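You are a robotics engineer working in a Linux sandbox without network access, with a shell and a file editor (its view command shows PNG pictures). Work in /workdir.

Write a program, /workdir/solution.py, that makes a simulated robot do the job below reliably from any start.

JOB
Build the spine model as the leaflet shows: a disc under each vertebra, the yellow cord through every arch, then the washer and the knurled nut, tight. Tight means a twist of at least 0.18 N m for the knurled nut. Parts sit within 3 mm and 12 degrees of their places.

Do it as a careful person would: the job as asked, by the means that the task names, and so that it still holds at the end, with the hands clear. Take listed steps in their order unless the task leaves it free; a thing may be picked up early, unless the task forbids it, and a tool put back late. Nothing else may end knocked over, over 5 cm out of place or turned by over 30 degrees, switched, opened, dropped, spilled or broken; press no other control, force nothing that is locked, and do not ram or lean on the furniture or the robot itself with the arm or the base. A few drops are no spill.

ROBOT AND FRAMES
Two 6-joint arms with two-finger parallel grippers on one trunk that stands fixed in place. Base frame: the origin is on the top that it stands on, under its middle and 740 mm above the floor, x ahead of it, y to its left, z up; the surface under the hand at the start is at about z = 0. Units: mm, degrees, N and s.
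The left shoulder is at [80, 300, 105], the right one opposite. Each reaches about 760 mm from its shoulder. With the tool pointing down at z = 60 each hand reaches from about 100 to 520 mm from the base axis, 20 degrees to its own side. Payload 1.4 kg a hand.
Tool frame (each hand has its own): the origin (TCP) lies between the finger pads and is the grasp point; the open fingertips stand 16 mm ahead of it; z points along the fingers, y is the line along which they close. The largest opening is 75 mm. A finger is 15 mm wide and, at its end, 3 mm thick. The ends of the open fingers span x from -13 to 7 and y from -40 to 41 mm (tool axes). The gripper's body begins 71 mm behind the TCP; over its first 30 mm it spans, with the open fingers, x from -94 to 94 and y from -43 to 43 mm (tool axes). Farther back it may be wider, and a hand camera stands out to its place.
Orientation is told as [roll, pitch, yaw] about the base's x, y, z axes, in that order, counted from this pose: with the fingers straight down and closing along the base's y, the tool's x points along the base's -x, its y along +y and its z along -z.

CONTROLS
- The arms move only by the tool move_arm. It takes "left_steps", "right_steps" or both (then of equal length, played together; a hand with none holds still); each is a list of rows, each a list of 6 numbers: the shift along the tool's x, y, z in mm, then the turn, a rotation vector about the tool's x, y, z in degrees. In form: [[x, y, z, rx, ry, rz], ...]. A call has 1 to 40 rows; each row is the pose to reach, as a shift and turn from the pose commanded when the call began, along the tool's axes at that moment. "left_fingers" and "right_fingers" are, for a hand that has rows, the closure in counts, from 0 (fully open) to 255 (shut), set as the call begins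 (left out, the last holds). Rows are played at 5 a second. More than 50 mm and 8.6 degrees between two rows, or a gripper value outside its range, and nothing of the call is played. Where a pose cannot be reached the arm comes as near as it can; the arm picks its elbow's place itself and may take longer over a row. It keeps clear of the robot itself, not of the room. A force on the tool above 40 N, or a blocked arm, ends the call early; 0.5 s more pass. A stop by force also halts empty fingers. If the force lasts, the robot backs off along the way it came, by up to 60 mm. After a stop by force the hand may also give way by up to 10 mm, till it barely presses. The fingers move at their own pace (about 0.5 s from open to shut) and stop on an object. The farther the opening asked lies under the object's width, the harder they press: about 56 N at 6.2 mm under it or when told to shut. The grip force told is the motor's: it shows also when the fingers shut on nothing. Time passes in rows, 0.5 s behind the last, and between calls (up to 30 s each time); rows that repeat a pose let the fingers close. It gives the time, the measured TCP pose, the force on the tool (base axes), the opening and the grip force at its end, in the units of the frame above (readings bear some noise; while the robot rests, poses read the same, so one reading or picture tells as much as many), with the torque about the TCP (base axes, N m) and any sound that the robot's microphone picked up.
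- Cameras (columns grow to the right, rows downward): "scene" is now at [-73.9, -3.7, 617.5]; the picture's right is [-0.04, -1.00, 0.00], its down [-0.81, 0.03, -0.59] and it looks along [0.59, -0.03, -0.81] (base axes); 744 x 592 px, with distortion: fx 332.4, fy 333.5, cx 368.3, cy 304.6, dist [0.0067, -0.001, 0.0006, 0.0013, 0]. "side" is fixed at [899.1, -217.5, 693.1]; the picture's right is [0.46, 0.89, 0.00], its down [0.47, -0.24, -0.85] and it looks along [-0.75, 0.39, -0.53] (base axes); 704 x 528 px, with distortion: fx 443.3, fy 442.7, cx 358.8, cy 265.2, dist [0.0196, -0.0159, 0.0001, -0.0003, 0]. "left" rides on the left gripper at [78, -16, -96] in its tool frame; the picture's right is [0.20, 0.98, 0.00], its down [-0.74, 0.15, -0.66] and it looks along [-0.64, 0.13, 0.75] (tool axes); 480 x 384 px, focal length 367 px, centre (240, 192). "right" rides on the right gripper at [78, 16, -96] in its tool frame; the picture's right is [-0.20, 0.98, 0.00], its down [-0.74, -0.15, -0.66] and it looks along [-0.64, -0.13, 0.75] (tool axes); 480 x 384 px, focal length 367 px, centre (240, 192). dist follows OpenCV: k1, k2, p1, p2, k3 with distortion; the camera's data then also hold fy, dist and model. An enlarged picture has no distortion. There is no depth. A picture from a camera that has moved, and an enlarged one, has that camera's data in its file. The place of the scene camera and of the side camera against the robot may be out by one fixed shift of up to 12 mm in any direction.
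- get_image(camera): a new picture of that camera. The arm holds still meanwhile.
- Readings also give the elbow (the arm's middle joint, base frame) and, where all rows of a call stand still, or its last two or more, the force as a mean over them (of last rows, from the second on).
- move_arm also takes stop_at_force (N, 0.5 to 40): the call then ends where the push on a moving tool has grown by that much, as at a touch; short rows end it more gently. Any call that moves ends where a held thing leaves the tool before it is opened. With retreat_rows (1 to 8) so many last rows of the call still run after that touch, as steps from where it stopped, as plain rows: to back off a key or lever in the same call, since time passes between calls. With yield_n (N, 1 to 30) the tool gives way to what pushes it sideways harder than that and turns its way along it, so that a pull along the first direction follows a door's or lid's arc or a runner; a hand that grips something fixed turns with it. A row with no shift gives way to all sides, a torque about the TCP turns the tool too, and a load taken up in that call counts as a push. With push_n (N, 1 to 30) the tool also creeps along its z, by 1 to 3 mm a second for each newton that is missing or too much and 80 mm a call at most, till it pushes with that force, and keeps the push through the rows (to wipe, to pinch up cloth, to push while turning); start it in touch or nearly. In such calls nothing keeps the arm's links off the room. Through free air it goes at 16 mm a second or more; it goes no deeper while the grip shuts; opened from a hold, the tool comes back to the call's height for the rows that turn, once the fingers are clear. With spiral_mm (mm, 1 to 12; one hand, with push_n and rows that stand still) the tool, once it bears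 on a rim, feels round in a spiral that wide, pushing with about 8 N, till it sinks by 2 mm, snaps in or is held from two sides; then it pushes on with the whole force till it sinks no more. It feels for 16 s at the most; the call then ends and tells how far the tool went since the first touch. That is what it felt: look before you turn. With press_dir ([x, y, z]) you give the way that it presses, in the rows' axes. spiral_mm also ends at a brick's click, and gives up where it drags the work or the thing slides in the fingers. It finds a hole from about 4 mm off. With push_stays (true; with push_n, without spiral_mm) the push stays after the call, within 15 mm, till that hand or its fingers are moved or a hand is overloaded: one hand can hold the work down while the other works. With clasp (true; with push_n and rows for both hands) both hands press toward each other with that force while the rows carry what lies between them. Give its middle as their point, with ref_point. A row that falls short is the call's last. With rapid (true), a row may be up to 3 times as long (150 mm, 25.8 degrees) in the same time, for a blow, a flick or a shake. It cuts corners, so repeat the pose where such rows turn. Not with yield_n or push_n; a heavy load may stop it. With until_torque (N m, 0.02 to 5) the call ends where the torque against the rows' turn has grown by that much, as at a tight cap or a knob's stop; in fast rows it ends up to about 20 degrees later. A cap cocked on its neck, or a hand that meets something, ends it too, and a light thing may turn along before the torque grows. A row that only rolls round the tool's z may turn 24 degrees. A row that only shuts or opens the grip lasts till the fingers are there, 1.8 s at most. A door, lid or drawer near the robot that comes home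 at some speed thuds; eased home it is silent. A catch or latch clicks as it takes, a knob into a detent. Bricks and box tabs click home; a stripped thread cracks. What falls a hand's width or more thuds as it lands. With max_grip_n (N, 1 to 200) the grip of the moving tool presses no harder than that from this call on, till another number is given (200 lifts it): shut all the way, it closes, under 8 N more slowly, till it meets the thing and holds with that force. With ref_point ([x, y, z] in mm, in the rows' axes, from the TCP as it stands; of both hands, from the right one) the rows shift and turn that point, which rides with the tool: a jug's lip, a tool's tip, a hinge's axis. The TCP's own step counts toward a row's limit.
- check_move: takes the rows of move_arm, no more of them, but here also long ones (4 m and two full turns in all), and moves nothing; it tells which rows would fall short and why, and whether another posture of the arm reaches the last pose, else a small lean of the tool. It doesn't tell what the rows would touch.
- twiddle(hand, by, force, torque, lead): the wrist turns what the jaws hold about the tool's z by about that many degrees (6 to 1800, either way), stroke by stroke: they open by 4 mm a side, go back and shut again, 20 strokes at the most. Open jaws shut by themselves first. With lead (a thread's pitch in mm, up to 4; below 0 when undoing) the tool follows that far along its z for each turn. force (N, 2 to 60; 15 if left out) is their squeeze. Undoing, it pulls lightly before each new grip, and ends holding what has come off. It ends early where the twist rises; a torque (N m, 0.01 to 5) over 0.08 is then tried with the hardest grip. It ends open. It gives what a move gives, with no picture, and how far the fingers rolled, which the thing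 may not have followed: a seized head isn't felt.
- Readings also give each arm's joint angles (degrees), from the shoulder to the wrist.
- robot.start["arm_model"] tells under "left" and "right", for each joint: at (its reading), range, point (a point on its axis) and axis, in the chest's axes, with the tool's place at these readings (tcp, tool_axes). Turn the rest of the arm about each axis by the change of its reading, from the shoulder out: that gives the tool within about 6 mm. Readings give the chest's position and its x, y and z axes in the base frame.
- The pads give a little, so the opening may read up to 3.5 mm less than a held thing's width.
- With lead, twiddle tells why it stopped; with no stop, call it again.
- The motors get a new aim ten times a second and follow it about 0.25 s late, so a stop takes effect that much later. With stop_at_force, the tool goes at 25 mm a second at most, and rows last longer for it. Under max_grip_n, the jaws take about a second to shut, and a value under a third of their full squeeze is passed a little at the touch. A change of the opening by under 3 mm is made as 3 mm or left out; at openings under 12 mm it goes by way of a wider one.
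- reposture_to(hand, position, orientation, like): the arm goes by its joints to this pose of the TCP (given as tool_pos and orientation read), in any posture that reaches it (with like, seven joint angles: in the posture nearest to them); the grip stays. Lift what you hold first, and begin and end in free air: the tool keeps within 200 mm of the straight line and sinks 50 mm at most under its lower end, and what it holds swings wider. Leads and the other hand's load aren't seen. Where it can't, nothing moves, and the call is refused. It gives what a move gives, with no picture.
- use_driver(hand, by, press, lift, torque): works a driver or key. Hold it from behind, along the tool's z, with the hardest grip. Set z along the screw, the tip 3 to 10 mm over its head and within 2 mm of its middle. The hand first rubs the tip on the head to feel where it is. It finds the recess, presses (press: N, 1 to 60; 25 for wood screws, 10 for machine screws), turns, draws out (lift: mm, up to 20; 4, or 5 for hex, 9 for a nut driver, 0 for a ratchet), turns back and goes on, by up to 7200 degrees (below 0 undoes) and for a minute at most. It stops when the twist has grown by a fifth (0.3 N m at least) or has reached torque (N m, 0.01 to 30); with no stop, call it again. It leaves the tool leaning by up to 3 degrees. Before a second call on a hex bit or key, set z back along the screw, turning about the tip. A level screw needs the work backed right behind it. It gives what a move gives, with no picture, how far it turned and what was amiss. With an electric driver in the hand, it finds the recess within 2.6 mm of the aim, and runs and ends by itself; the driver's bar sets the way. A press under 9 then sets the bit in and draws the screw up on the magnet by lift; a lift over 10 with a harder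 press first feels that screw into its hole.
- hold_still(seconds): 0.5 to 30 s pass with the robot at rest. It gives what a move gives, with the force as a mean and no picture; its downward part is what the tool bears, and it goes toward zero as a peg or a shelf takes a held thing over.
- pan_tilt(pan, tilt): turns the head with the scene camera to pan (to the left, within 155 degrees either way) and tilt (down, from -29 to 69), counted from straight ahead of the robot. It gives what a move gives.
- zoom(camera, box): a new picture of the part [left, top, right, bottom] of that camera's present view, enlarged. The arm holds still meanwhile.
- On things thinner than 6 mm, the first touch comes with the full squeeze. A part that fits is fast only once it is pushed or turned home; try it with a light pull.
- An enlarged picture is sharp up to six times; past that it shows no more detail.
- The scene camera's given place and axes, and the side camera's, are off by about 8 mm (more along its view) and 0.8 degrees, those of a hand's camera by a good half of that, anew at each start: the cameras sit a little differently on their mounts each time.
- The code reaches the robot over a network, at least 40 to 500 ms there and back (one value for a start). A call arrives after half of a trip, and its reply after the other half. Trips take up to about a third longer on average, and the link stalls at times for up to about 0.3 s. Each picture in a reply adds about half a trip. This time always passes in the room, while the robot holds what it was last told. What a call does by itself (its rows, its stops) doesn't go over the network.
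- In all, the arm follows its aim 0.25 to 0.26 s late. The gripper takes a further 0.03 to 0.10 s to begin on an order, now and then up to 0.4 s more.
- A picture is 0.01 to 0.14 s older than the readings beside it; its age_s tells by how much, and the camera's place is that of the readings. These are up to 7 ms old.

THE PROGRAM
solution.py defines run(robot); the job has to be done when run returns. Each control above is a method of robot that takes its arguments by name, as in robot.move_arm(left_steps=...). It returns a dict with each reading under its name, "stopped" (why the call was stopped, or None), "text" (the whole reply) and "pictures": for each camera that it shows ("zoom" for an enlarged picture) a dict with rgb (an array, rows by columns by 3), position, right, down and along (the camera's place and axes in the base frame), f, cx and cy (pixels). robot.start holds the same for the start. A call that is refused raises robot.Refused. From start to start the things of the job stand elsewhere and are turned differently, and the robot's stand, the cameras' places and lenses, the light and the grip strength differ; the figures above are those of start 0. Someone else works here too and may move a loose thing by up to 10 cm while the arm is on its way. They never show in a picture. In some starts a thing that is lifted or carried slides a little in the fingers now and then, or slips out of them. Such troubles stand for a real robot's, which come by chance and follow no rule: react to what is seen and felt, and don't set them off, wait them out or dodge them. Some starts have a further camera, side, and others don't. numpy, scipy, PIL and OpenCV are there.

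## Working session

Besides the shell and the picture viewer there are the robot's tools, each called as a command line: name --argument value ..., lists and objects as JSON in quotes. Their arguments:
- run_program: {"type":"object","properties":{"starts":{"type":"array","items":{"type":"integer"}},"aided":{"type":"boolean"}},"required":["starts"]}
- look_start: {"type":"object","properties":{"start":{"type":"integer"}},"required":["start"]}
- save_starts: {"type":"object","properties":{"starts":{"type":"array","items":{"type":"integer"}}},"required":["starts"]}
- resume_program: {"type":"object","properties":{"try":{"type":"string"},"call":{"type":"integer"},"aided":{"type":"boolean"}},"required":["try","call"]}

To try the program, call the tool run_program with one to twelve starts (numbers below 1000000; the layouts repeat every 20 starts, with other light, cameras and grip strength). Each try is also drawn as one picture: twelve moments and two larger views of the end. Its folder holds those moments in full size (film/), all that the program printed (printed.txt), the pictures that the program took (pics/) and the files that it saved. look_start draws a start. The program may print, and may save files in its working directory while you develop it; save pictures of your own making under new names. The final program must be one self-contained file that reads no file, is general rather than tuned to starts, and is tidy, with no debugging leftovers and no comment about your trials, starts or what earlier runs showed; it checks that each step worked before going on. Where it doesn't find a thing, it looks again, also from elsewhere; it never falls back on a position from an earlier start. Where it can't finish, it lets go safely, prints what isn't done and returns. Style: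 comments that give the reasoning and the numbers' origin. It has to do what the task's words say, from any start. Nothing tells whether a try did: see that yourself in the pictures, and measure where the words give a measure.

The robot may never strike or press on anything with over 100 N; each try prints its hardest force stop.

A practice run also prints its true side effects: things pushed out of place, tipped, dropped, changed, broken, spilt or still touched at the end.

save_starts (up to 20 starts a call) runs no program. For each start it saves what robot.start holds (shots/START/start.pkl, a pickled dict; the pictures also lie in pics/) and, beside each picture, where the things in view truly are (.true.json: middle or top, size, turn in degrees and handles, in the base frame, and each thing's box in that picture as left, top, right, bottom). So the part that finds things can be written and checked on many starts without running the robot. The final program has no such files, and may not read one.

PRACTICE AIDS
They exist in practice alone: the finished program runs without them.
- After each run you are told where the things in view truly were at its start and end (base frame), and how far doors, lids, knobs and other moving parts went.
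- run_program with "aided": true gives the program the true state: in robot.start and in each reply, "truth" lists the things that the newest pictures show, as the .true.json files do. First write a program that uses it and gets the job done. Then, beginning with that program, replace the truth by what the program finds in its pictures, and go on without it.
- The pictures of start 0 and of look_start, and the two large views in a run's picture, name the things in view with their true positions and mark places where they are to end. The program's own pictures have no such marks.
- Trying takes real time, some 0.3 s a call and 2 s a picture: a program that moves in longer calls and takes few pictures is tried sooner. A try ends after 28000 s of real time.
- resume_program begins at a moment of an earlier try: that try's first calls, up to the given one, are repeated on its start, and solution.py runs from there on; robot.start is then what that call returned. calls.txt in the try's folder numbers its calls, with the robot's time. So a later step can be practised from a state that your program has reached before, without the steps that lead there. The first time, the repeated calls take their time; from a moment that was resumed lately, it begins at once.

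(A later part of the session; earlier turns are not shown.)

View /tmp/m0.png

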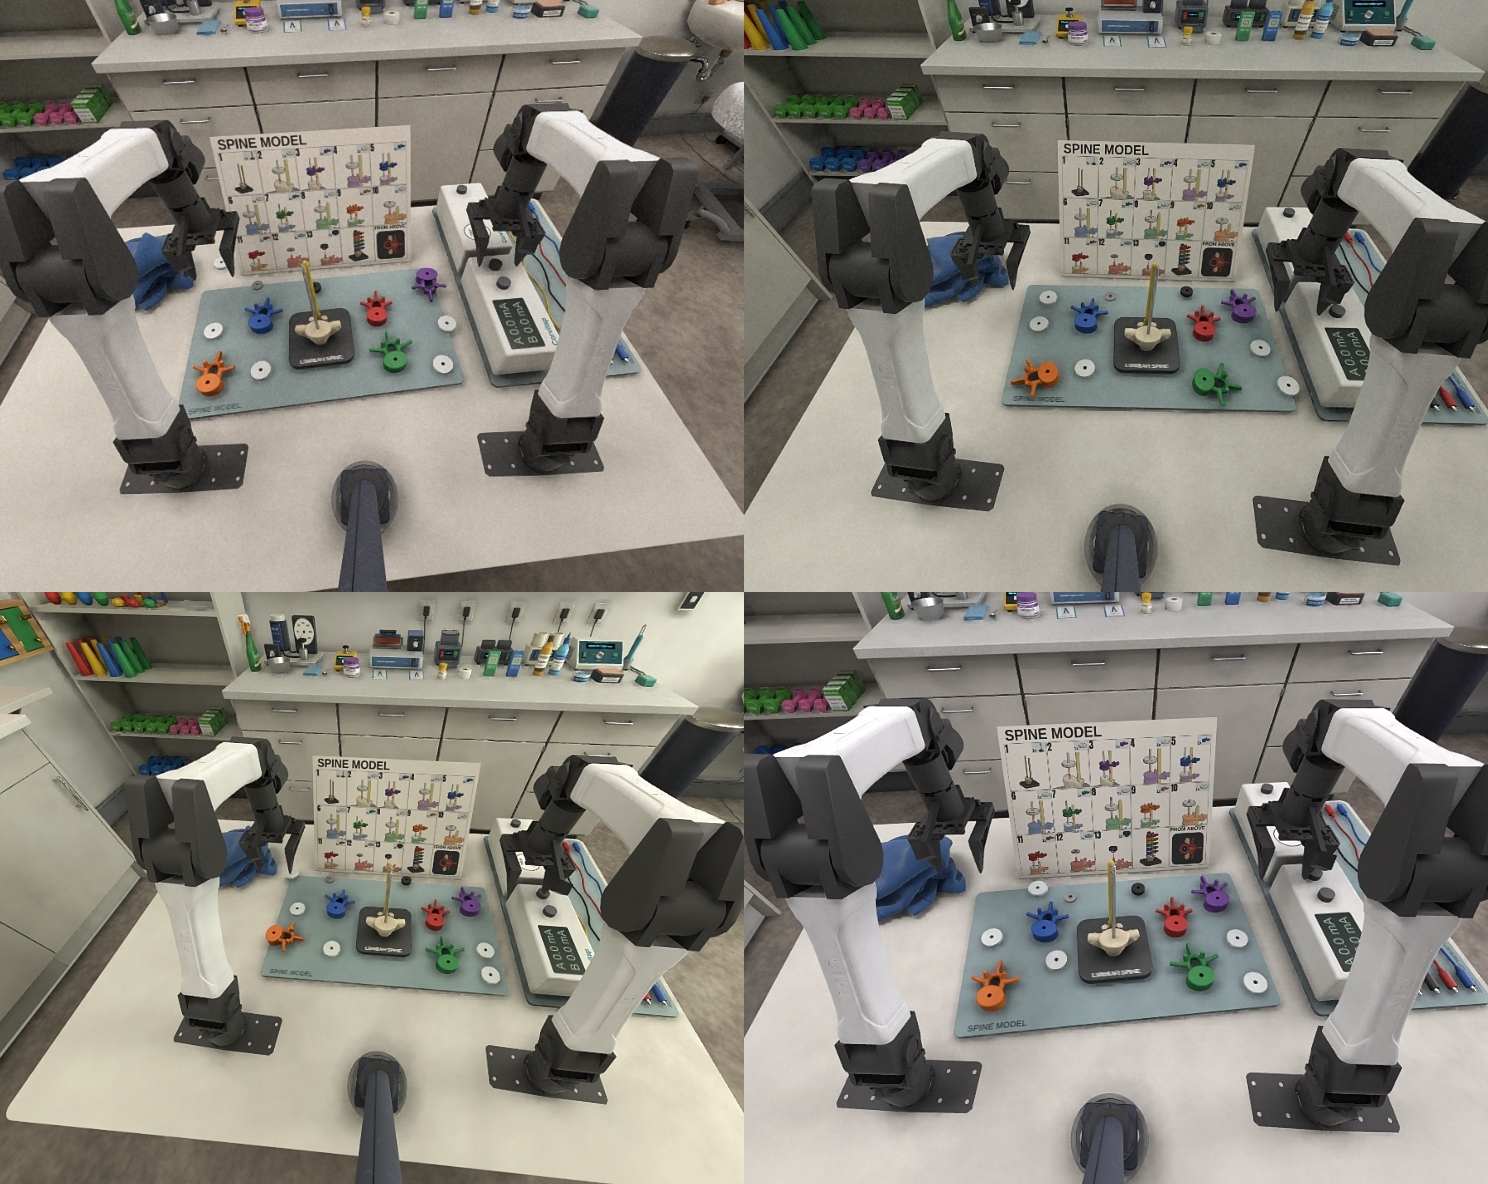

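View /tmp/m1.png

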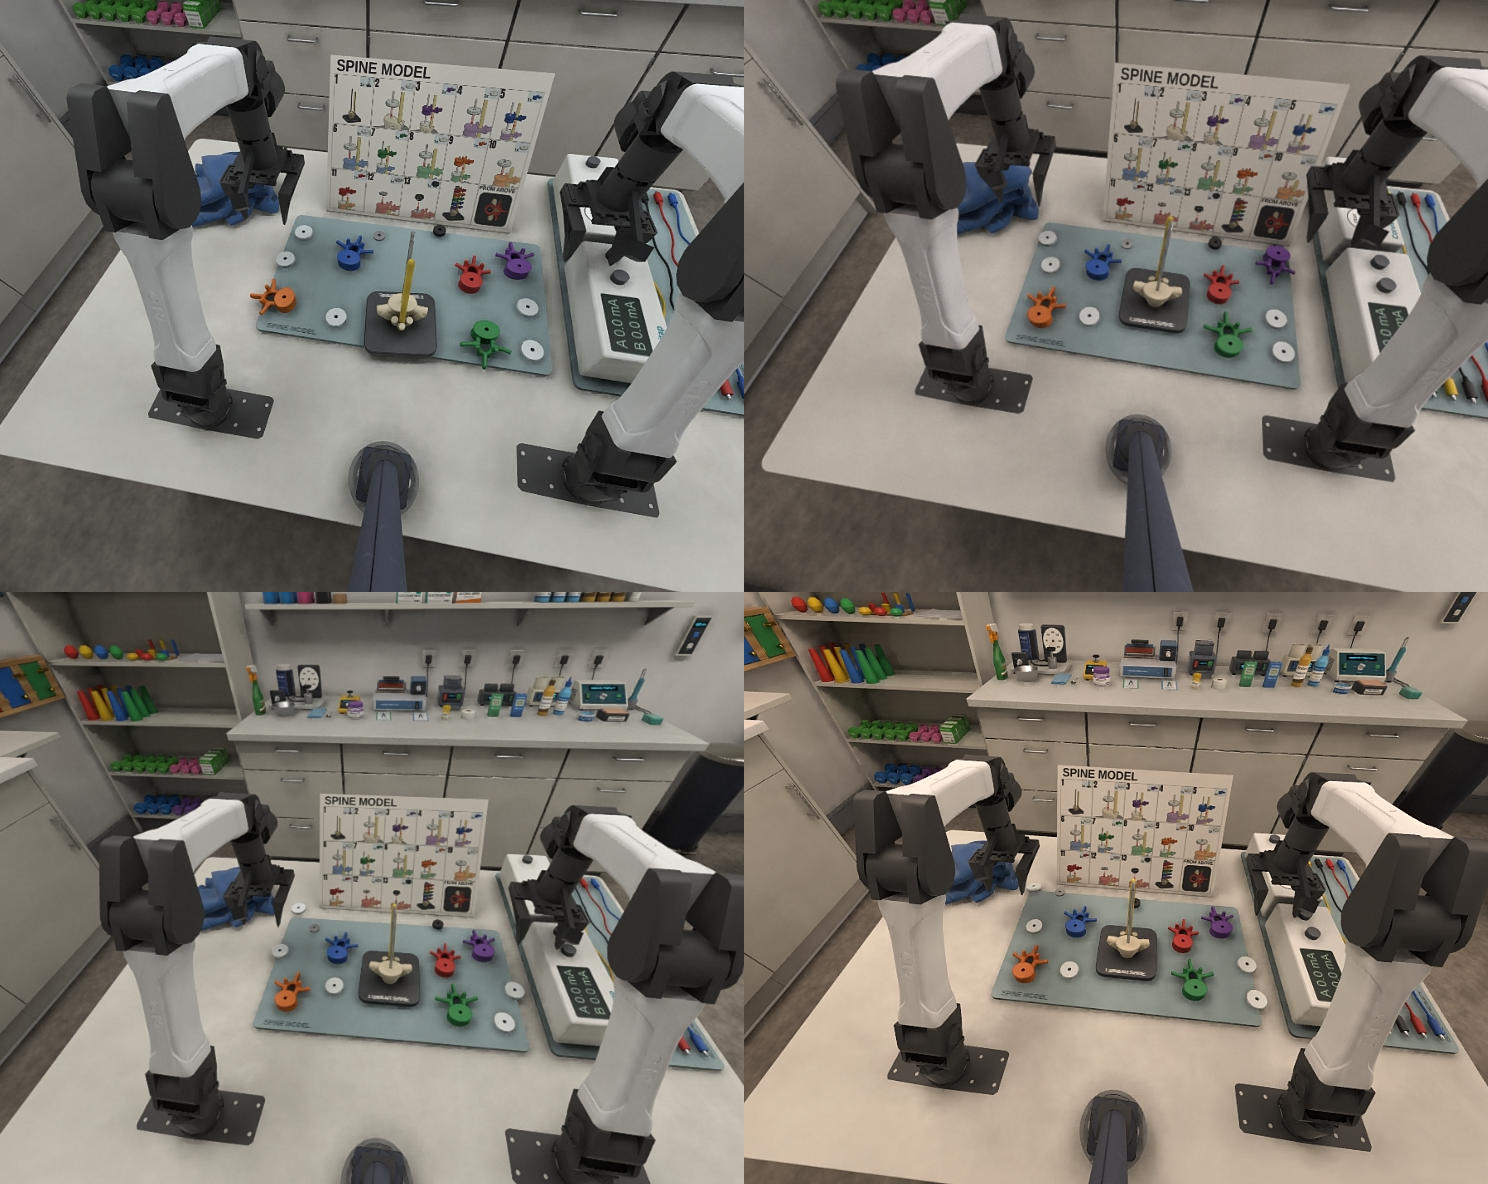

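View /tmp/m2.png

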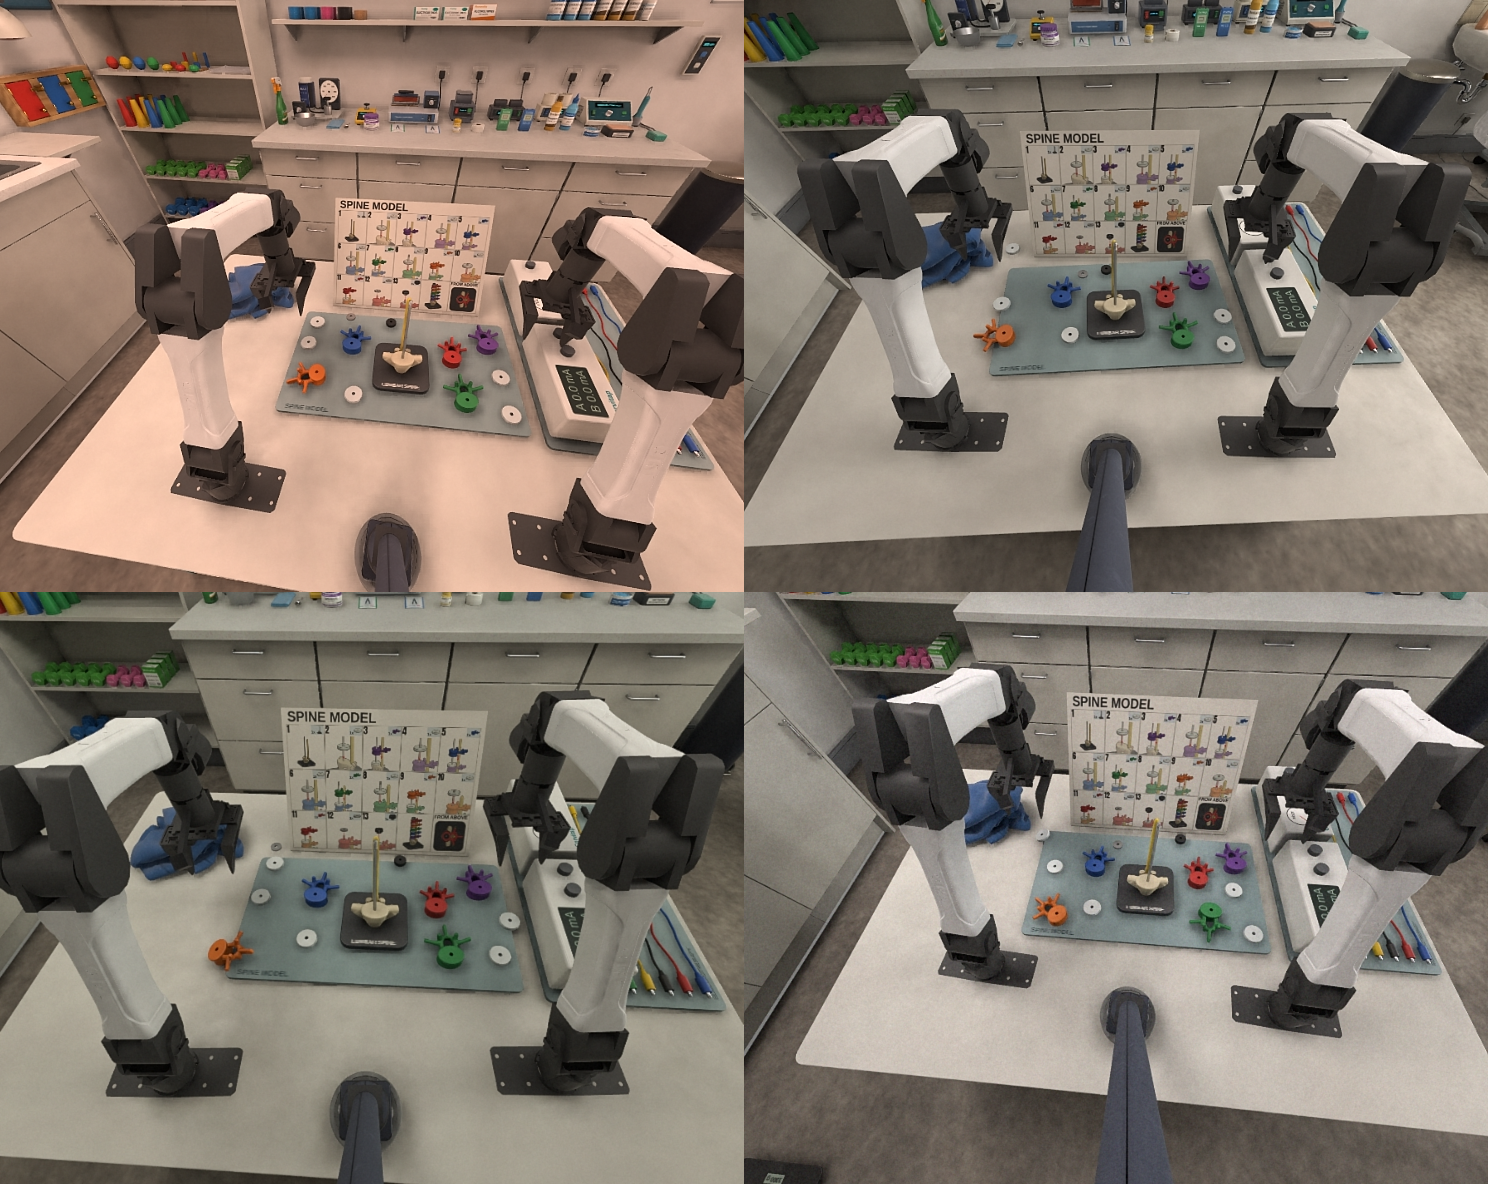

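View /tmp/m3.png

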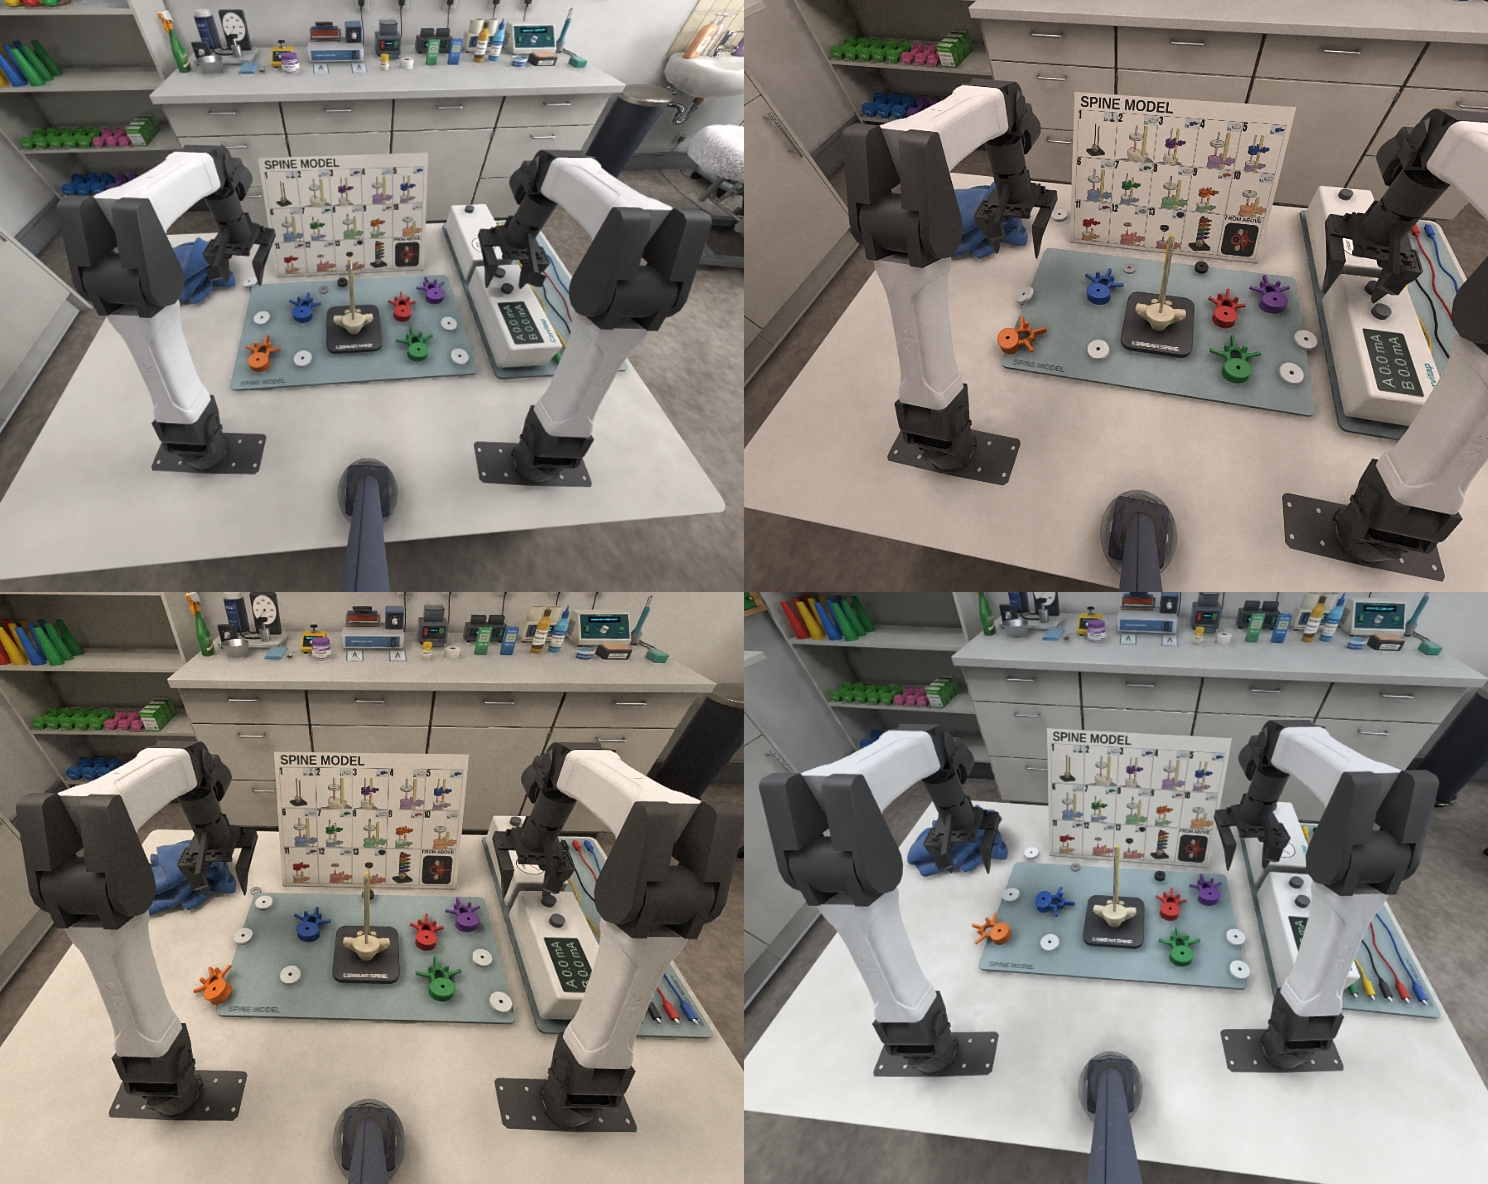

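View /tmp/m4.png

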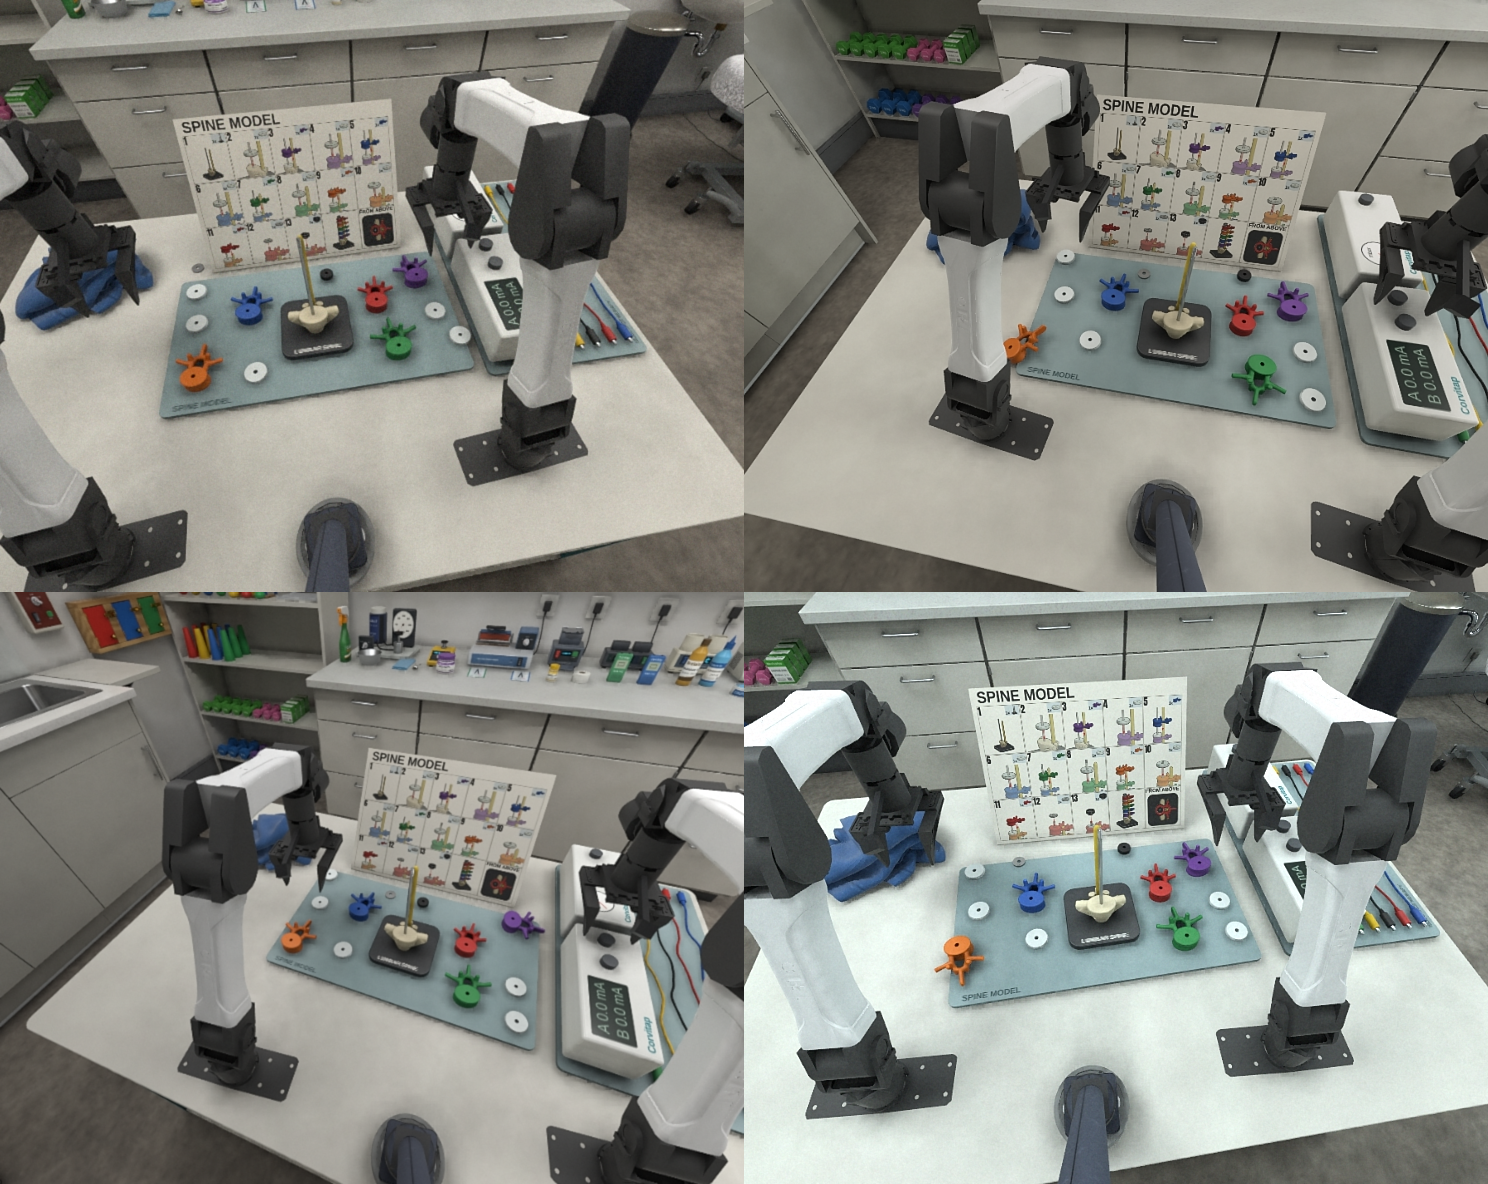

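```bash
cd /workdir; python3 -c "
import json,glob,pickle
for i in range(20):
    s=pickle.load(open(f'shots/{i}/start.pkl','rb'))
    th={}
    for f in glob.glob(f'shots/{i}/pics/*.true.json'):
        for t in json.load(open(f))['things']:
            th[(t['name'],tuple(t['centre']))]=t
    print('---',i, list(s['pictures'].keys()), s['pictures']['scene']['position'], s['pictures']['scene']['f'], s['head pan, tilt'])
    out=[]
    for k in sorted(th):
        t=th[k]
        if any(w in k[0] for w in ['spin','vert','wash','nut']): out.append('%s(%d,%d,%d|%d%s)'%(k[0].replace('spinal ','').replace(' vertebra','').replace('knurled ','').replace('thick ','').replace('spine ',''),*t['centre'],t.get('yaw',0),(' T%d'%t['tilt'] if t.get('tilt') else '')))
    print(' '.join(out))
names=set()
for i in range(20):
    for f in glob.glob(f'shots/{i}/pics/*.true.json'):
        for t in json.load(open(f))['things']: names.add(t['name'])
print(names)
"
```

```text
--- 0 ['scene', 'right', 'left', 'side'] [-73.9  -3.7 617.5] 332.4 [-2.5, 54.1]
blue(357,207,22|-95) green(256,-63,22|-80) nut(425,100,18|-105) orange(225,284,22|-93) purple(418,-161,22|91) red(364,-38,22|-91) disc(223,-161,14|-85) disc(226,195,14|-85) disc(316,-186,14|-105) disc(321,309,14|-85) disc(529,340,4|-108) stand(293,81,129|-85) washer(445,237,12|64)
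--- 1 ['scene', 'right', 'left', 'side'] [-68.9   9.4 624.1] 365.7 [5.9, 49.9]
blue(412,108,22|-95) green(273,-156,22|176) nut(502,-103,18|-77) orange(248,187,22|20) purple(477,-218,22|-75) red(420,-137,22|-91) disc(281,96,14|-85) disc(289,-289,14|172) disc(368,-249,14|-85) disc(376,210,14|-85) disc(452,207,14|-85) stand(349,-18,129|-85) washer(475,69,12|-85)
--- 2 ['scene', 'right', 'left', 'side'] [-70.7  12.4 622.3] 287.6 [7.9, 51.0]
blue(384,137,22|-98) green(270,-128,22|-83) nut(482,-32,18|-76) orange(267,243,22|178) purple(433,-192,22|-78) red(380,-108,22|-94) disc(233,-225,14|-88) disc(253,131,14|-88) disc(293,-222,14|1) disc(353,241,14|-88) disc(469,290,13|131 T27) stand(315,14,129|-88) washer(467,180,12|-17)
--- 3 ['scene', 'right', 'left', 'side'] [-69.6   2.6 622.6] 374.3 [1.6, 50.9]
blue(351,136,22|-92) green(263,-139,22|-77) nut(435,-40,18|-82) orange(215,206,22|-90) purple(431,-187,22|-72) red(370,-109,22|-88) disc(235,-239,14|-82) disc(267,107,14|101) disc(311,236,14|-82) disc(324,-224,14|-82) disc(434,169,14|12) stand(294,6,129|-82) washer(415,99,12|-82)
--- 4 ['scene', 'right', 'left', 'side'] [-80.8  13.8 611.4] 366.6 [9.9, 58.3]
blue(418,129,22|-99) green(247,-144,21|90) nut(507,-43,18|-146) orange(274,260,22|1) purple(456,-201,22|-79) red(405,-116,22|-95) disc(255,-228,14|-89) disc(258,130,14|72) disc(345,-224,14|-89) disc(375,265,14|116) disc(454,248,14|-89) stand(266,10,129|97) washer(477,84,12|-89)
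--- 5 ['scene', 'right', 'left', 'side'] [-84.9  15.2 607.9] 348.8 [11.5, 60.8]
blue(353,124,22|-100) green(229,-136,22|-85) nut(439,-109,18|-96) orange(228,212,22|-98) purple(398,-231,22|80) red(339,-121,22|-96) disc(210,-238,14|-106) disc(222,123,14|-90) disc(277,-229,14|-90) disc(327,228,14|-90) disc(396,254,14|-44) stand(279,3,129|-90) washer(412,78,12|-90)
--- 6 ['scene', 'right', 'left', 'side'] [-60.5   9.9 636.8] 325.1 [5.7, 42.3]
blue(416,125,22|-99) green(298,-138,22|-84) nut(513,-110,18|23) orange(290,210,22|-97) purple(459,-205,22|-79) red(407,-121,22|-95) disc(269,-229,14|-90) disc(312,121,14|40) disc(344,-265,14|-61) disc(391,268,14|24) disc(545,266,4|7) stand(345,2,129|-89) washer(472,203,12|-80)
--- 7 ['scene', 'right', 'left', 'side'] [-67.1  10.8 626.7] 317.2 [6.6, 48.2]
blue(395,128,22|-99) green(275,-134,22|-84) nut(467,0,18|130) orange(268,214,22|-97) purple(436,-202,22|-79) red(385,-117,22|-95) disc(247,-261,14|175) disc(264,125,14|-89) disc(326,-255,14|58) disc(367,232,14|-89) disc(496,272,11|47 T21) stand(323,6,129|-89) washer(485,199,12|174)
--- 8 ['scene', 'right', 'left', 'side'] [-64.4  15.6 631.5] 299.1 [9.3, 45.4]
blue(415,131,22|-97) green(305,-136,22|-82) nut(484,44,18|128) orange(283,221,22|25) purple(469,-198,22|-77) red(414,-115,22|-93) disc(262,105,14|-2) disc(269,-234,14|-87) disc(359,-226,14|-87) disc(386,247,14|90) disc(458,244,14|170) stand(348,6,129|-87) washer(495,158,12|-22)
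--- 9 ['scene', 'right', 'left', 'side'] [-73.6   1.3 617.7] 306.8 [0.9, 54.0]
blue(383,123,22|-96) green(277,-145,22|-81) nut(453,21,18|-61) orange(254,265,22|1) purple(441,-204,22|-76) red(386,-122,22|-92) disc(242,-243,14|-86) disc(261,96,14|180) disc(316,-251,14|-103) disc(345,269,14|85) disc(544,287,4|119) stand(317,-2,129|-86) washer(445,82,12|-86)
--- 10 ['scene', 'right', 'left', 'side'] [-71.2  -0.  620.6] 360.0 [0.0, 52.1]
blue(412,98,22|-103) green(272,-154,22|-88) nut(487,-77,18|-70) orange(259,249,24|173 T17) purple(427,-234,22|-83) red(383,-146,22|-99) disc(252,-250,14|-161) disc(291,115,14|-76) disc(328,-286,14|-70) disc(393,222,14|-131) disc(488,207,14|-158) stand(330,-18,129|-93) washer(554,217,2|56)
--- 11 ['scene', 'right', 'left', 'side'] [-82.7  11.8 609.3] 292.1 [8.7, 59.8]
blue(350,116,22|-96) green(216,-154,22|88) nut(447,-84,18|109) orange(198,201,22|-31) purple(406,-211,22|-76) red(351,-129,22|-92) disc(207,-249,14|-86) disc(219,107,14|-86) disc(313,-213,14|-175) disc(317,219,14|-86) disc(414,278,11|154 T22) stand(284,-9,129|-86) washer(411,75,12|-86)
--- 12 ['scene', 'right', 'left', 'side'] [-70.    3.7 622.2] 304.1 [2.3, 51.1]
blue(399,172,22|-94) green(302,-100,22|-79) nut(483,84,18|162) orange(265,246,22|-92) purple(468,-153,22|-74) red(410,-73,22|-90) disc(254,154,14|58) disc(271,-199,14|-84) disc(360,-186,14|-84) disc(362,273,14|-84) disc(484,339,9|-48 T17) stand(338,45,129|-84) washer(462,133,12|-84)
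--- 13 ['scene', 'right', 'left', 'side'] [-74.7  15.8 618.2] 377.6 [10.5, 53.7]
blue(417,134,22|-99) green(297,-128,22|-84) nut(500,-60,18|157) orange(269,253,22|-147) purple(458,-196,22|-79) red(407,-112,22|-95) disc(270,113,14|-82) disc(286,-225,14|-21) disc(361,-256,14|76) disc(367,285,13|69 T30) disc(624,286,4|112) stand(345,12,129|-89) washer(477,89,12|-89)
--- 14 ['scene', 'right', 'left', 'side'] [-65.9   1.5 627.5] 357.4 [0.9, 47.8]
blue(390,132,22|-100) green(265,-128,22|-85) nut(474,12,18|-23) orange(246,298,17|-54 T18) purple(425,-199,22|-80) red(375,-114,22|-96) disc(219,-236,14|170) disc(265,157,14|108) disc(313,-221,14|-90) disc(354,272,14|-48) disc(448,249,14|-122) stand(316,11,129|-90) washer(496,283,2|77)
--- 15 ['scene', 'right', 'left', 'side'] [-71.5  -2.1 620.3] 326.5 [-1.4, 52.3]
blue(373,122,22|177) green(260,-147,22|-90) nut(453,-126,18|164) orange(299,257,22|-19) purple(413,-232,22|-85) red(371,-142,22|-101) disc(205,-261,14|122) disc(271,126,14|-127) disc(281,-272,14|105) disc(399,231,14|31) disc(550,206,4|-179) stand(323,-12,129|-95) washer(491,84,12|38)
--- 16 ['scene', 'right', 'left', 'side'] [-73.1 -20.4 621.2] 382.5 [-13.2, 51.8]
blue(435,88,22|-104) green(293,-163,22|-89) nut(477,-68,18|76) orange(317,185,22|-102) purple(448,-244,22|-84) red(404,-155,22|-100) disc(270,-283,14|177) disc(283,90,14|156) disc(335,-258,14|-94) disc(416,195,14|-94) disc(499,198,14|-160) stand(353,-27,129|-94) washer(582,203,2|-99)
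--- 17 ['scene', 'right', 'left', 'side'] [-78.   24.6 616.8] 380.3 [16.7, 54.6]
blue(369,175,22|-93) green(251,-108,22|87) nut(481,-62,18|-119) orange(205,300,24|-129 T20) purple(443,-150,22|-73) red(383,-70,22|-89) disc(246,-198,14|-83) disc(246,191,14|142) disc(331,276,14|-83) disc(335,-184,14|-83) disc(429,310,14|53) stand(310,46,129|-83) washer(433,137,12|-83)
--- 18 ['scene', 'right', 'left', 'side'] [-67.8  23.3 629. ] 342.3 [14.2, 46.9]
blue(448,174,22|-107) green(294,-70,22|-92) nut(487,41,18|177) orange(331,292,22|-104) purple(469,-185,22|172) red(405,-68,22|-103) disc(242,-160,14|-97) disc(313,-162,14|92) disc(317,188,14|-97) disc(434,281,14|-97) disc(532,289,14|36) stand(360,63,129|-97) washer(501,122,12|-97)
--- 19 ['scene', 'right', 'left', 'side'] [-73.7  -7.9 618.1] 384.4 [-5.3, 53.7]
blue(382,90,22|-96) green(277,-179,22|-81) nut(479,-97,18|-26) orange(240,211,22|102) purple(442,-237,22|-76) red(386,-155,22|-92) disc(262,-280,14|150) disc(278,83,14|-84) disc(332,-267,14|-86) disc(348,193,14|-86) disc(446,212,14|3) stand(317,-35,129|-86) washer(467,124,12|2)
{'electrotherapy board', 'purple vertebra', 'spine stand', 'thick washer', 'yellow lead', 'blue vertebra', 'orange vertebra', 'green lead', 'suction unit', 'red vertebra', 'muscle stimulator', 'blue shorts', 'knurled nut', 'green vertebra', 'spinal disc'}
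```

```bash
cd /workdir; cat > solution.py <<'E'
import numpy as np, cv2
def run(robot):
    def sv(r,n):
        for c,p in r['pictures'].items():
            print(n,c,{a:(b if a!='rgb' else b.shape) for a,b in p.items()})
    print(robot.start.keys())
    print(robot.start.get('truth'))
    print([a for a in dir(robot) if not a.startswith('_')])
    for box in ([200,120,420,290],[210,140,320,220],[310,135,420,215],[215,205,325,285],[310,200,420,280],[260,250,384,374],[180,330,304,420]):
        r=robot.zoom(camera='scene',box=box); sv(r,'z'); print(r['text'])
    r=robot.zoom(camera='side',box=[290,260,430,410]); sv(r,'z')
    r=robot.zoom(camera='side',box=[220,340,360,500]); sv(r,'z')
    r=robot.get_image(camera='left'); sv(r,'g'); print(r['text'])
    r=robot.move_arm(left_steps=[[0,0,-30,0,0,0]]); sv(r,'m'); print(r['text']); print(r.keys())
    r=robot.check_move(left_steps=[[0,0,-300,0,0,0]]); print(r)
E
```

```text
(no output)
```

run_program --starts '[0]' --aided true

```text
start 0: the program ran to its end; ended at 3 s after 12 calls; force stops 0; side effects: none; picture: runs/002_start0/film.png
truly, at the start (base frame, mm): spine stand middle [293.0, 81.0, 129.0], turned -85.0 degrees; spinal disc middle [226.0, 195.0, 14.0], turned -85.0 degrees; purple vertebra middle [418.0, -161.0, 22.0], turned 91.0 degrees; spinal disc middle [321.0, 309.0, 14.0], turned -85.0 degrees; blue vertebra middle [357.0, 207.0, 22.0], turned -95.0 degrees; spinal disc middle [529.0, 340.0, 4.0], turned -108.0 degrees; green vertebra middle [256.0, -63.0, 22.0], turned -80.0 degrees; spinal disc middle [223.0, -161.0, 14.0], turned -85.0 degrees; orange vertebra middle [225.0, 284.0, 22.0], turned -93.0 degrees; spinal disc middle [316.0, -186.0, 14.0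], turned -105.0 degrees; red vertebra middle [364.0, -38.0, 22.0], turned -91.0 degrees; thick washer middle [445.0, 237.0, 12.0], turned 64.0 degrees; knurled nut middle [425.0, 100.0, 18.0], turned -105.0 degrees; muscle stimulator middle [318.0, -301.0, 59.0], turned 4.0 degrees; green lead middle [453.0, -380.0, 13.0]; electrotherapy board middle [453.0, -383.0, 5.0], turned 4.0 degrees
truly, at the end (base frame, mm): spine stand middle [293.0, 81.0, 129.0], turned -85.0 degrees; spinal disc middle [226.0, 195.0, 14.0], turned -85.0 degrees; purple vertebra middle [418.0, -161.0, 22.0], turned 91.0 degrees; spinal disc middle [321.0, 309.0, 14.0], turned -85.0 degrees; blue vertebra middle [357.0, 207.0, 22.0], turned -95.0 degrees; spinal disc middle [529.0, 340.0, 4.0], turned -108.0 degrees; green vertebra middle [256.0, -63.0, 22.0], turned -80.0 degrees; spinal disc middle [223.0, -161.0, 14.0], turned -85.0 degrees; orange vertebra middle [225.0, 284.0, 22.0], turned -93.0 degrees; spinal disc middle [316.0, -186.0, 14.0], turned -105.0 degrees; red vertebra middle [364.0, -38.0, 22.0], turned -91.0 degrees; thick washer middle [445.0, 237.0, 12.0], turned 64.0 degrees; knurled nut middle [425.0, 100.0, 18.0], turned -105.0 degrees; muscle stimulator middle [318.0, -301.0, 59.0], turned 4.0 degrees; green lead middle [453.0, -380.0, 13.0]; electrotherapy board middle [453.0, -383.0, 5.0], turned 4.0 degrees
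st pose from here)', 'left hand would fall short': 'row 1 (row 1: joint 4 at its end (1 is at the shoulder); short by 295.0 mm and 0.0 degrees; no clear posture reaches the last pose from here)', 'truth': [{'name': 'spine stand', 'centre': [293.0, 81.0, 129.0], 'size': [130.0, 130.0, 238.0], 'yaw': -85.0, 'tilt': 0, 'foot_top_z': [10.0, 248.0]}, {'name': 'spinal disc', 'centre': [226.0, 195.0, 14.0], 'size': [41.0, 41.0, 8.0], 'yaw': -85.0, 'tilt': 0, 'foot_top_z': [10.0, 18.0]}, {'name': 'purple vertebra', 'centre': [418.0, -161.0, 22.0], 'size': [83.0, 91.0, 23.0], 'yaw': 91.0, 'tilt': 0, 'foot_top_z': [10.0, 33.0]}, {'name': 'spinal disc', 'centre': [321.0, 309.0, 14.0], 'size': [41.0, 41.0, 8.0], 'yaw': -85.0, 'tilt': 0, 'foot_top_z': [10.0, 18.0]}, {'name': 'blue vertebra', 'centre': [357.0, 207.0, 22.0], 'size': [87.0, 91.0, 23.0], 'yaw': -95.0, 'tilt': 0, 'foot_top_z': [10.0, 33.0]}, {'name': 'spinal disc', 'centre': [529.0, 340.0, 4.0], 'size': [41.0, 41.0, 8.0], 'yaw': -108.0, 'tilt': 0, 'foot_top_z': [0.0, 8.0]}, {'name': 'green vertebra', 'centre': [256.0, -63.0, 22.0], 'size': [92.0, 91.0, 23.0], 'yaw': -80.0, 'tilt': 0, 'foot_top_z': [10.0, 33.0]}, {'name': 'spinal disc', 'centre': [223.0, -161.0, 14.0], 'size': [41.0, 41.0, 8.0], 'yaw': -85.0, 'tilt': 0, 'foot_top_z': [10.0, 18.0]}, {'name': 'orange vertebra', 'centre': [225.0, 284.0, 22.0], 'size': [85.0, 91.0, 23.0], 'yaw': -93.0, 'tilt': 0, 'foot_top_z': [10.0, 33.0]}, {'name': 'spinal disc', 'centre': [316.0, -186.0, 14.0], 'size': [41.0, 41.0, 8.0], 'yaw': -105.0, 'tilt': 0, 'foot_top_z': [10.0, 18.0]}, {'name': 'red vertebra', 'centre': [364.0, -38.0, 22.0], 'size': [75.0, 91.0, 23.0], 'yaw': -91.0, 'tilt': 0, 'foot_top_z': [10.0, 33.0]}, {'name': 'thick washer', 'centre': [445.0, 237.0, 12.0], 'size':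 [26.0, 26.0, 4.0], 'yaw': 64.0, 'tilt': 0, 'foot_top_z': [10.0, 14.0]}, {'name': 'knurled nut', 'centre': [425.0, 100.0, 18.0], 'size': [28.0, 28.0, 15.0], 'yaw': -105.0, 'tilt': 0, 'foot_top_z': [10.0, 25.0]}, {'name': 'muscle stimulator', 'centre': [318.0, -301.0, 59.0], 'size': [240.0, 110.0, 97.0], 'yaw': 4.0, 'tilt': 0, 'foot_top_z': [10.0, 107.0]}, {'name': 'green lead', 'centre': [453.0, -380.0, 13.0], 'corners': [[246.0, -393.0, 17.0], [660.0, -368.0, 17.0], [660.0, -368.0, 17.0], [246.0, -393.0, 17.0]], 'top_z': 17.0}, {'name': 'electrotherapy board', 'centre': [453.0, -383.0, 5.0], 'size': [540.0, 300.0, 10.0], 'yaw': 4.0, 'tilt': 0, 'foot_top_z': [0.0, 10.0]}], 'pictures': {}}
```

```bash
cd /workdir; ls -R runs/002_start0 | head -60; cut -c1-700 runs/002_start0/printed.txt | head -120; cat runs/002_start0/calls.txt
```

```text
runs/002_start0:
calls.txt
film
film.png
pics
printed.txt
solution.py

runs/002_start0/film:
00_0s.png
01_0s.png
02_0s.png
03_0s.png
04_0s.png
05_0s.png
06_3s.png
07_3s.png
08_3s.png
09_3s.png
10_3s.png
11_3s.png

runs/002_start0/pics:
000_left.json
000_left.png
000_right.json
000_right.png
000_scene.json
000_scene.png
000_side.json
000_side.png
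001_zoom.json
001_zoom.png
002_zoom.json
002_zoom.png
003_zoom.json
003_zoom.png
004_zoom.json
004_zoom.png
005_zoom.json
005_zoom.png
006_zoom.json
006_zoom.png
007_zoom.json
007_zoom.png
008_zoom.json
008_zoom.png
009_zoom.json
009_zoom.png
010_left.json
010_left.png
dict_keys(['stopped', 'text', 'clock', 'left_tool_pos', 'left_orientation', 'left_force', 'left_torque', 'left_width', 'left_grasp_force', 'left_joint angles', 'left_elbow', 'right_tool_pos', 'right_orientation', 'right_force', 'right_torque', 'right_width', 'right_grasp_force', 'right_joint angles', 'right_elbow', 'chest position', 'chest axes', 'head pan, tilt', 'truth', 'pictures', 'arm_model'])
[{'name': 'spine stand', 'centre': [293.0, 81.0, 129.0], 'size': [130.0, 130.0, 238.0], 'yaw': -85.0, 'tilt': 0, 'foot_top_z': [10.0, 248.0]}, {'name': 'spinal disc', 'centre': [226.0, 195.0, 14.0], 'size': [41.0, 41.0, 8.0], 'yaw': -85.0, 'tilt': 0, 'foot_top_z': [10.0, 18.0]}, {'name': 'purple vertebra', 'centre': [418.0, -161.0, 22.0], 'size': [83.0, 91.0, 23.0], 'yaw': 91.0, 'tilt': 0, 'foot_top_z': [10.0, 33.0]}, {'name': 'spinal disc', 'centre': [321.0, 309.0, 14.0], 'size': [41.0, 41.0, 8.0], 'yaw': -85.0, 'tilt': 0, 'foot_top_z': [10.0, 18.0]}, {'name': 'blue vertebra', 'centre': [357.0, 207.0, 22.0], 'size': [87.0, 91.0, 23.0], 'yaw': -95.0, 'tilt': 0, 'foot_top_z': [10.0, 33.0]}, {
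['Refused', 'start']
z zoom {'position': array([-73.9,  -3.7, 617.5]), 'right': array([-0.0431, -0.9991,  0.    ]), 'down': array([-0.8093,  0.0349, -0.5863]), 'along': array([ 0.5858, -0.0253, -0.8101]), 'f': 1124.2, 'cx': 569.3, 'cy': 630.5, 'age_s': 0.043, 'rgb': (590, 744, 3)}
3.38 times; it has an f, cx and cy of its own
z zoom {'position': array([-73.9,  -3.7, 617.5]), 'right': array([-0.0431, -0.9991,  0.    ]), 'down': array([-0.8093,  0.0349, -0.5863]), 'along': array([ 0.5858, -0.0253, -0.8101]), 'f': 2247.6, 'cx': 1070.6, 'cy': 1134.6, 'age_s': 0.043, 'rgb': (590, 744, 3)}
6.76 times; it has an f, cx and cy of its own
z zoom {'position': array([-73.9,  -3.7, 617.5]), 'right': array([-0.0431, -0.9991,  0.    ]), 'down': array([-0.8093,  0.0349, -0.5863]), 'along': array([ 0.5858, -0.0253, -0.8101]), 'f': 2247.6, 'cx': 394.8, 'cy': 1167.9, 'age_s': 0.05, 'rgb': (590, 744, 3)}
6.76 times; it has an f, cx and cy of its own
z zoom {'position': array([-73.9,  -3.7, 617.5]), 'right': array([-0.0431, -0.9991,  0.    ]), 'down': array([-0.8093,  0.0349, -0.5863]), 'along': array([ 0.5858, -0.0253, -0.8101]), 'f': 2247.6, 'cx': 1037.0, 'cy': 696.6, 'age_s': 0.036, 'rgb': (590, 744, 3)}
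6.76 times; it has an f, cx and cy of its own
z zoom {'position': array([-73.9,  -3.7, 617.5]), 'right': array([-0.0431, -0.9991,  0.    ]), 'down': array([-0.8093,  0.0349, -0.5863]), 'along': array([ 0.5858, -0.0253, -0.8101]), 'f': 2249.3, 'cx': 394.6, 'cy': 730.8, 'age_s': 0.032, 'rgb': (590, 744, 3)}
6.77 times; it has an f, cx and cy of its own
z zoom {'position': array([-73.9,  -3.7, 617.5]), 'right': array([-0.0431, -0.9991,  0.    ]), 'down': array([-0.8093,  0.0349, -0.5863]), 'along': array([ 0.5858, -0.0253, -0.8101]), 'f': 1586.9, 'cx': 593.1, 'cy': 259.8, 'age_s': 0.042, 'rgb': (590, 744, 3)}
4.77 times; it has an f, cx and cy of its own
z zoom {'position': array([-73.9,  -3.7, 617.5]), 'right': array([-0.0431, -0.9991,  0.    ]), 'down': array([-0.8093,  0.0349, -0.5863]), 'along': array([ 0.5858, -0.0253, -0.8101]), 'f': 1994.2, 'cx': 1129.5, 'cy': -125.5, 'age_s': 0.042, 'rgb': (590, 744, 3)}
6.00 times; it has an f, cx and cy of its own
z zoom {'position': array([ 899.1, -217.5,  693.1]), 'right': array([0.4622, 0.8868, 0.    ]), 'down': array([ 0.4689, -0.2444, -0.8488]), 'along': array([-0.7527,  0.3923, -0.5288]), 'f': 1551.4, 'cx': 347.6, 'cy': 18.2, 'age_s': 0.032, 'rgb': (525, 704, 3)}
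z zoom {'position': array([ 899.1, -217.5,  693.1]), 'right': array([0.4622, 0.8868, 0.    ]), 'down': array([ 0.4689, -0.2444, -0.8488]), 'along': array([-0.7527,  0.3923, -0.5288]), 'f': 1459.8, 'cx': 577.8, 'cy': -246.1, 'age_s': 0.042, 'rgb': (525, 704, 3)}
g left {'position': array([319. , 278.5, 213.5]), 'right': array([-0.2029,  0.9791, -0.0115]), 'down': array([0.7447, 0.162 , 0.6474]), 'along': array([ 0.6357,  0.1228, -0.7621]), 'f': 367.0, 'cx': 240.0, 'cy': 192.0, 'age_s': 0.038, 'rgb': (384, 480, 3)}
taken
clock: 3.0
left_tool_pos: [398.0, 294.6, 148.1]
left_orientation: [-0.8, -0.3, 0.1]
left_force: [-2.2, -0.3, -1.6]
left_torque: [-0.01, -0.04, 0.04]
left_width: 75.0
left_grasp_force: 0.1
left_joint angles: [0.4, 25.2, 0.0, 68.3, 86.1, 89.2, 0.5]
left_elbow: [191.9, 299.2, 344.1]
right_tool_pos: [398.3, -289.8, 120.3]
right_orientation: [1.6, 1.2, 0.0]
right_force: [-0.1, 0.7, -0.8]
right_torque: [0.03, 0.01, -0.02]
right_width: 75.0
right_grasp_force: 0.0
right_joint angles: [0.8, 26.0, 0.0, 73.8, 81.4, 88.3, 0.9]
right_elbow: [196.0, -298.0, 341.9]
left joints allow a turn about the tool's z of: [120.0, -120.0]
chest position: [0.0, 0.1, 104.8]
chest axes: [[1.0, 0.0, 0.0], [0.0, 1.0, 0.0], [0.0, 0.0, 1.0]]
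head pan, tilt: [-2.5, 54.1]
dict_keys(['stopped', 'text', 'clock', 'left_tool_pos', 'left_orientation', 'left_force', 'left_torque', 'left_width', 'left_grasp_force', 'left_joint angles', 'left_elbow', 'right_tool_pos', 'right_orientation', 'right_force', 'right_torque', 'right_width', 'right_grasp_force', 'right_joint angles', 'right_elbow', "left joints allow a turn about the tool's z of", 'chest position', 'chest axes', 'head pan, tilt', 'truth', 'pictures'])
{'stopped': None, 'text': 'left hand would fall short: row 1 (row 1: joint 4 at its end (1 is at the shoulder); short by 295.0 mm and 0.0 degrees; no clear posture reaches the last pose from here)', 'left hand would fall short': 'row 1 (row 1: joint 4 at its end (1 is at the shoulder); short by 295.0 mm and 0.0 degrees; no clear posture reaches the last pose from here)', 'truth': [{'name': 'spine stand', 'centre': [293.0, 81.0, 129.0], 'size': [130.0, 130.0, 238.0], 'yaw': -85.0, 'tilt': 0, 'foot_top_z': [10.0, 248.0]}, {'name': 'spinal disc', 'centre': [226.0, 195.0, 14.0], 'size': [41.0, 41.0, 8.0], 'yaw': -85.0, 'tilt': 0, 'foot_top_z': [10.0, 18.0]}, {'name': 'purple vertebra', 'centre':
1 0.1 s zoom
2 0.3 s zoom
3 0.6 s zoom
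4 0.8 s zoom
5 1.0 s zoom
6 1.3 s zoom
7 1.5 s zoom
8 1.7 s zoom
9 1.9 s zoom
10 2.1 s get_image
11 3.0 s move_arm
12 3.2 s check_move
```

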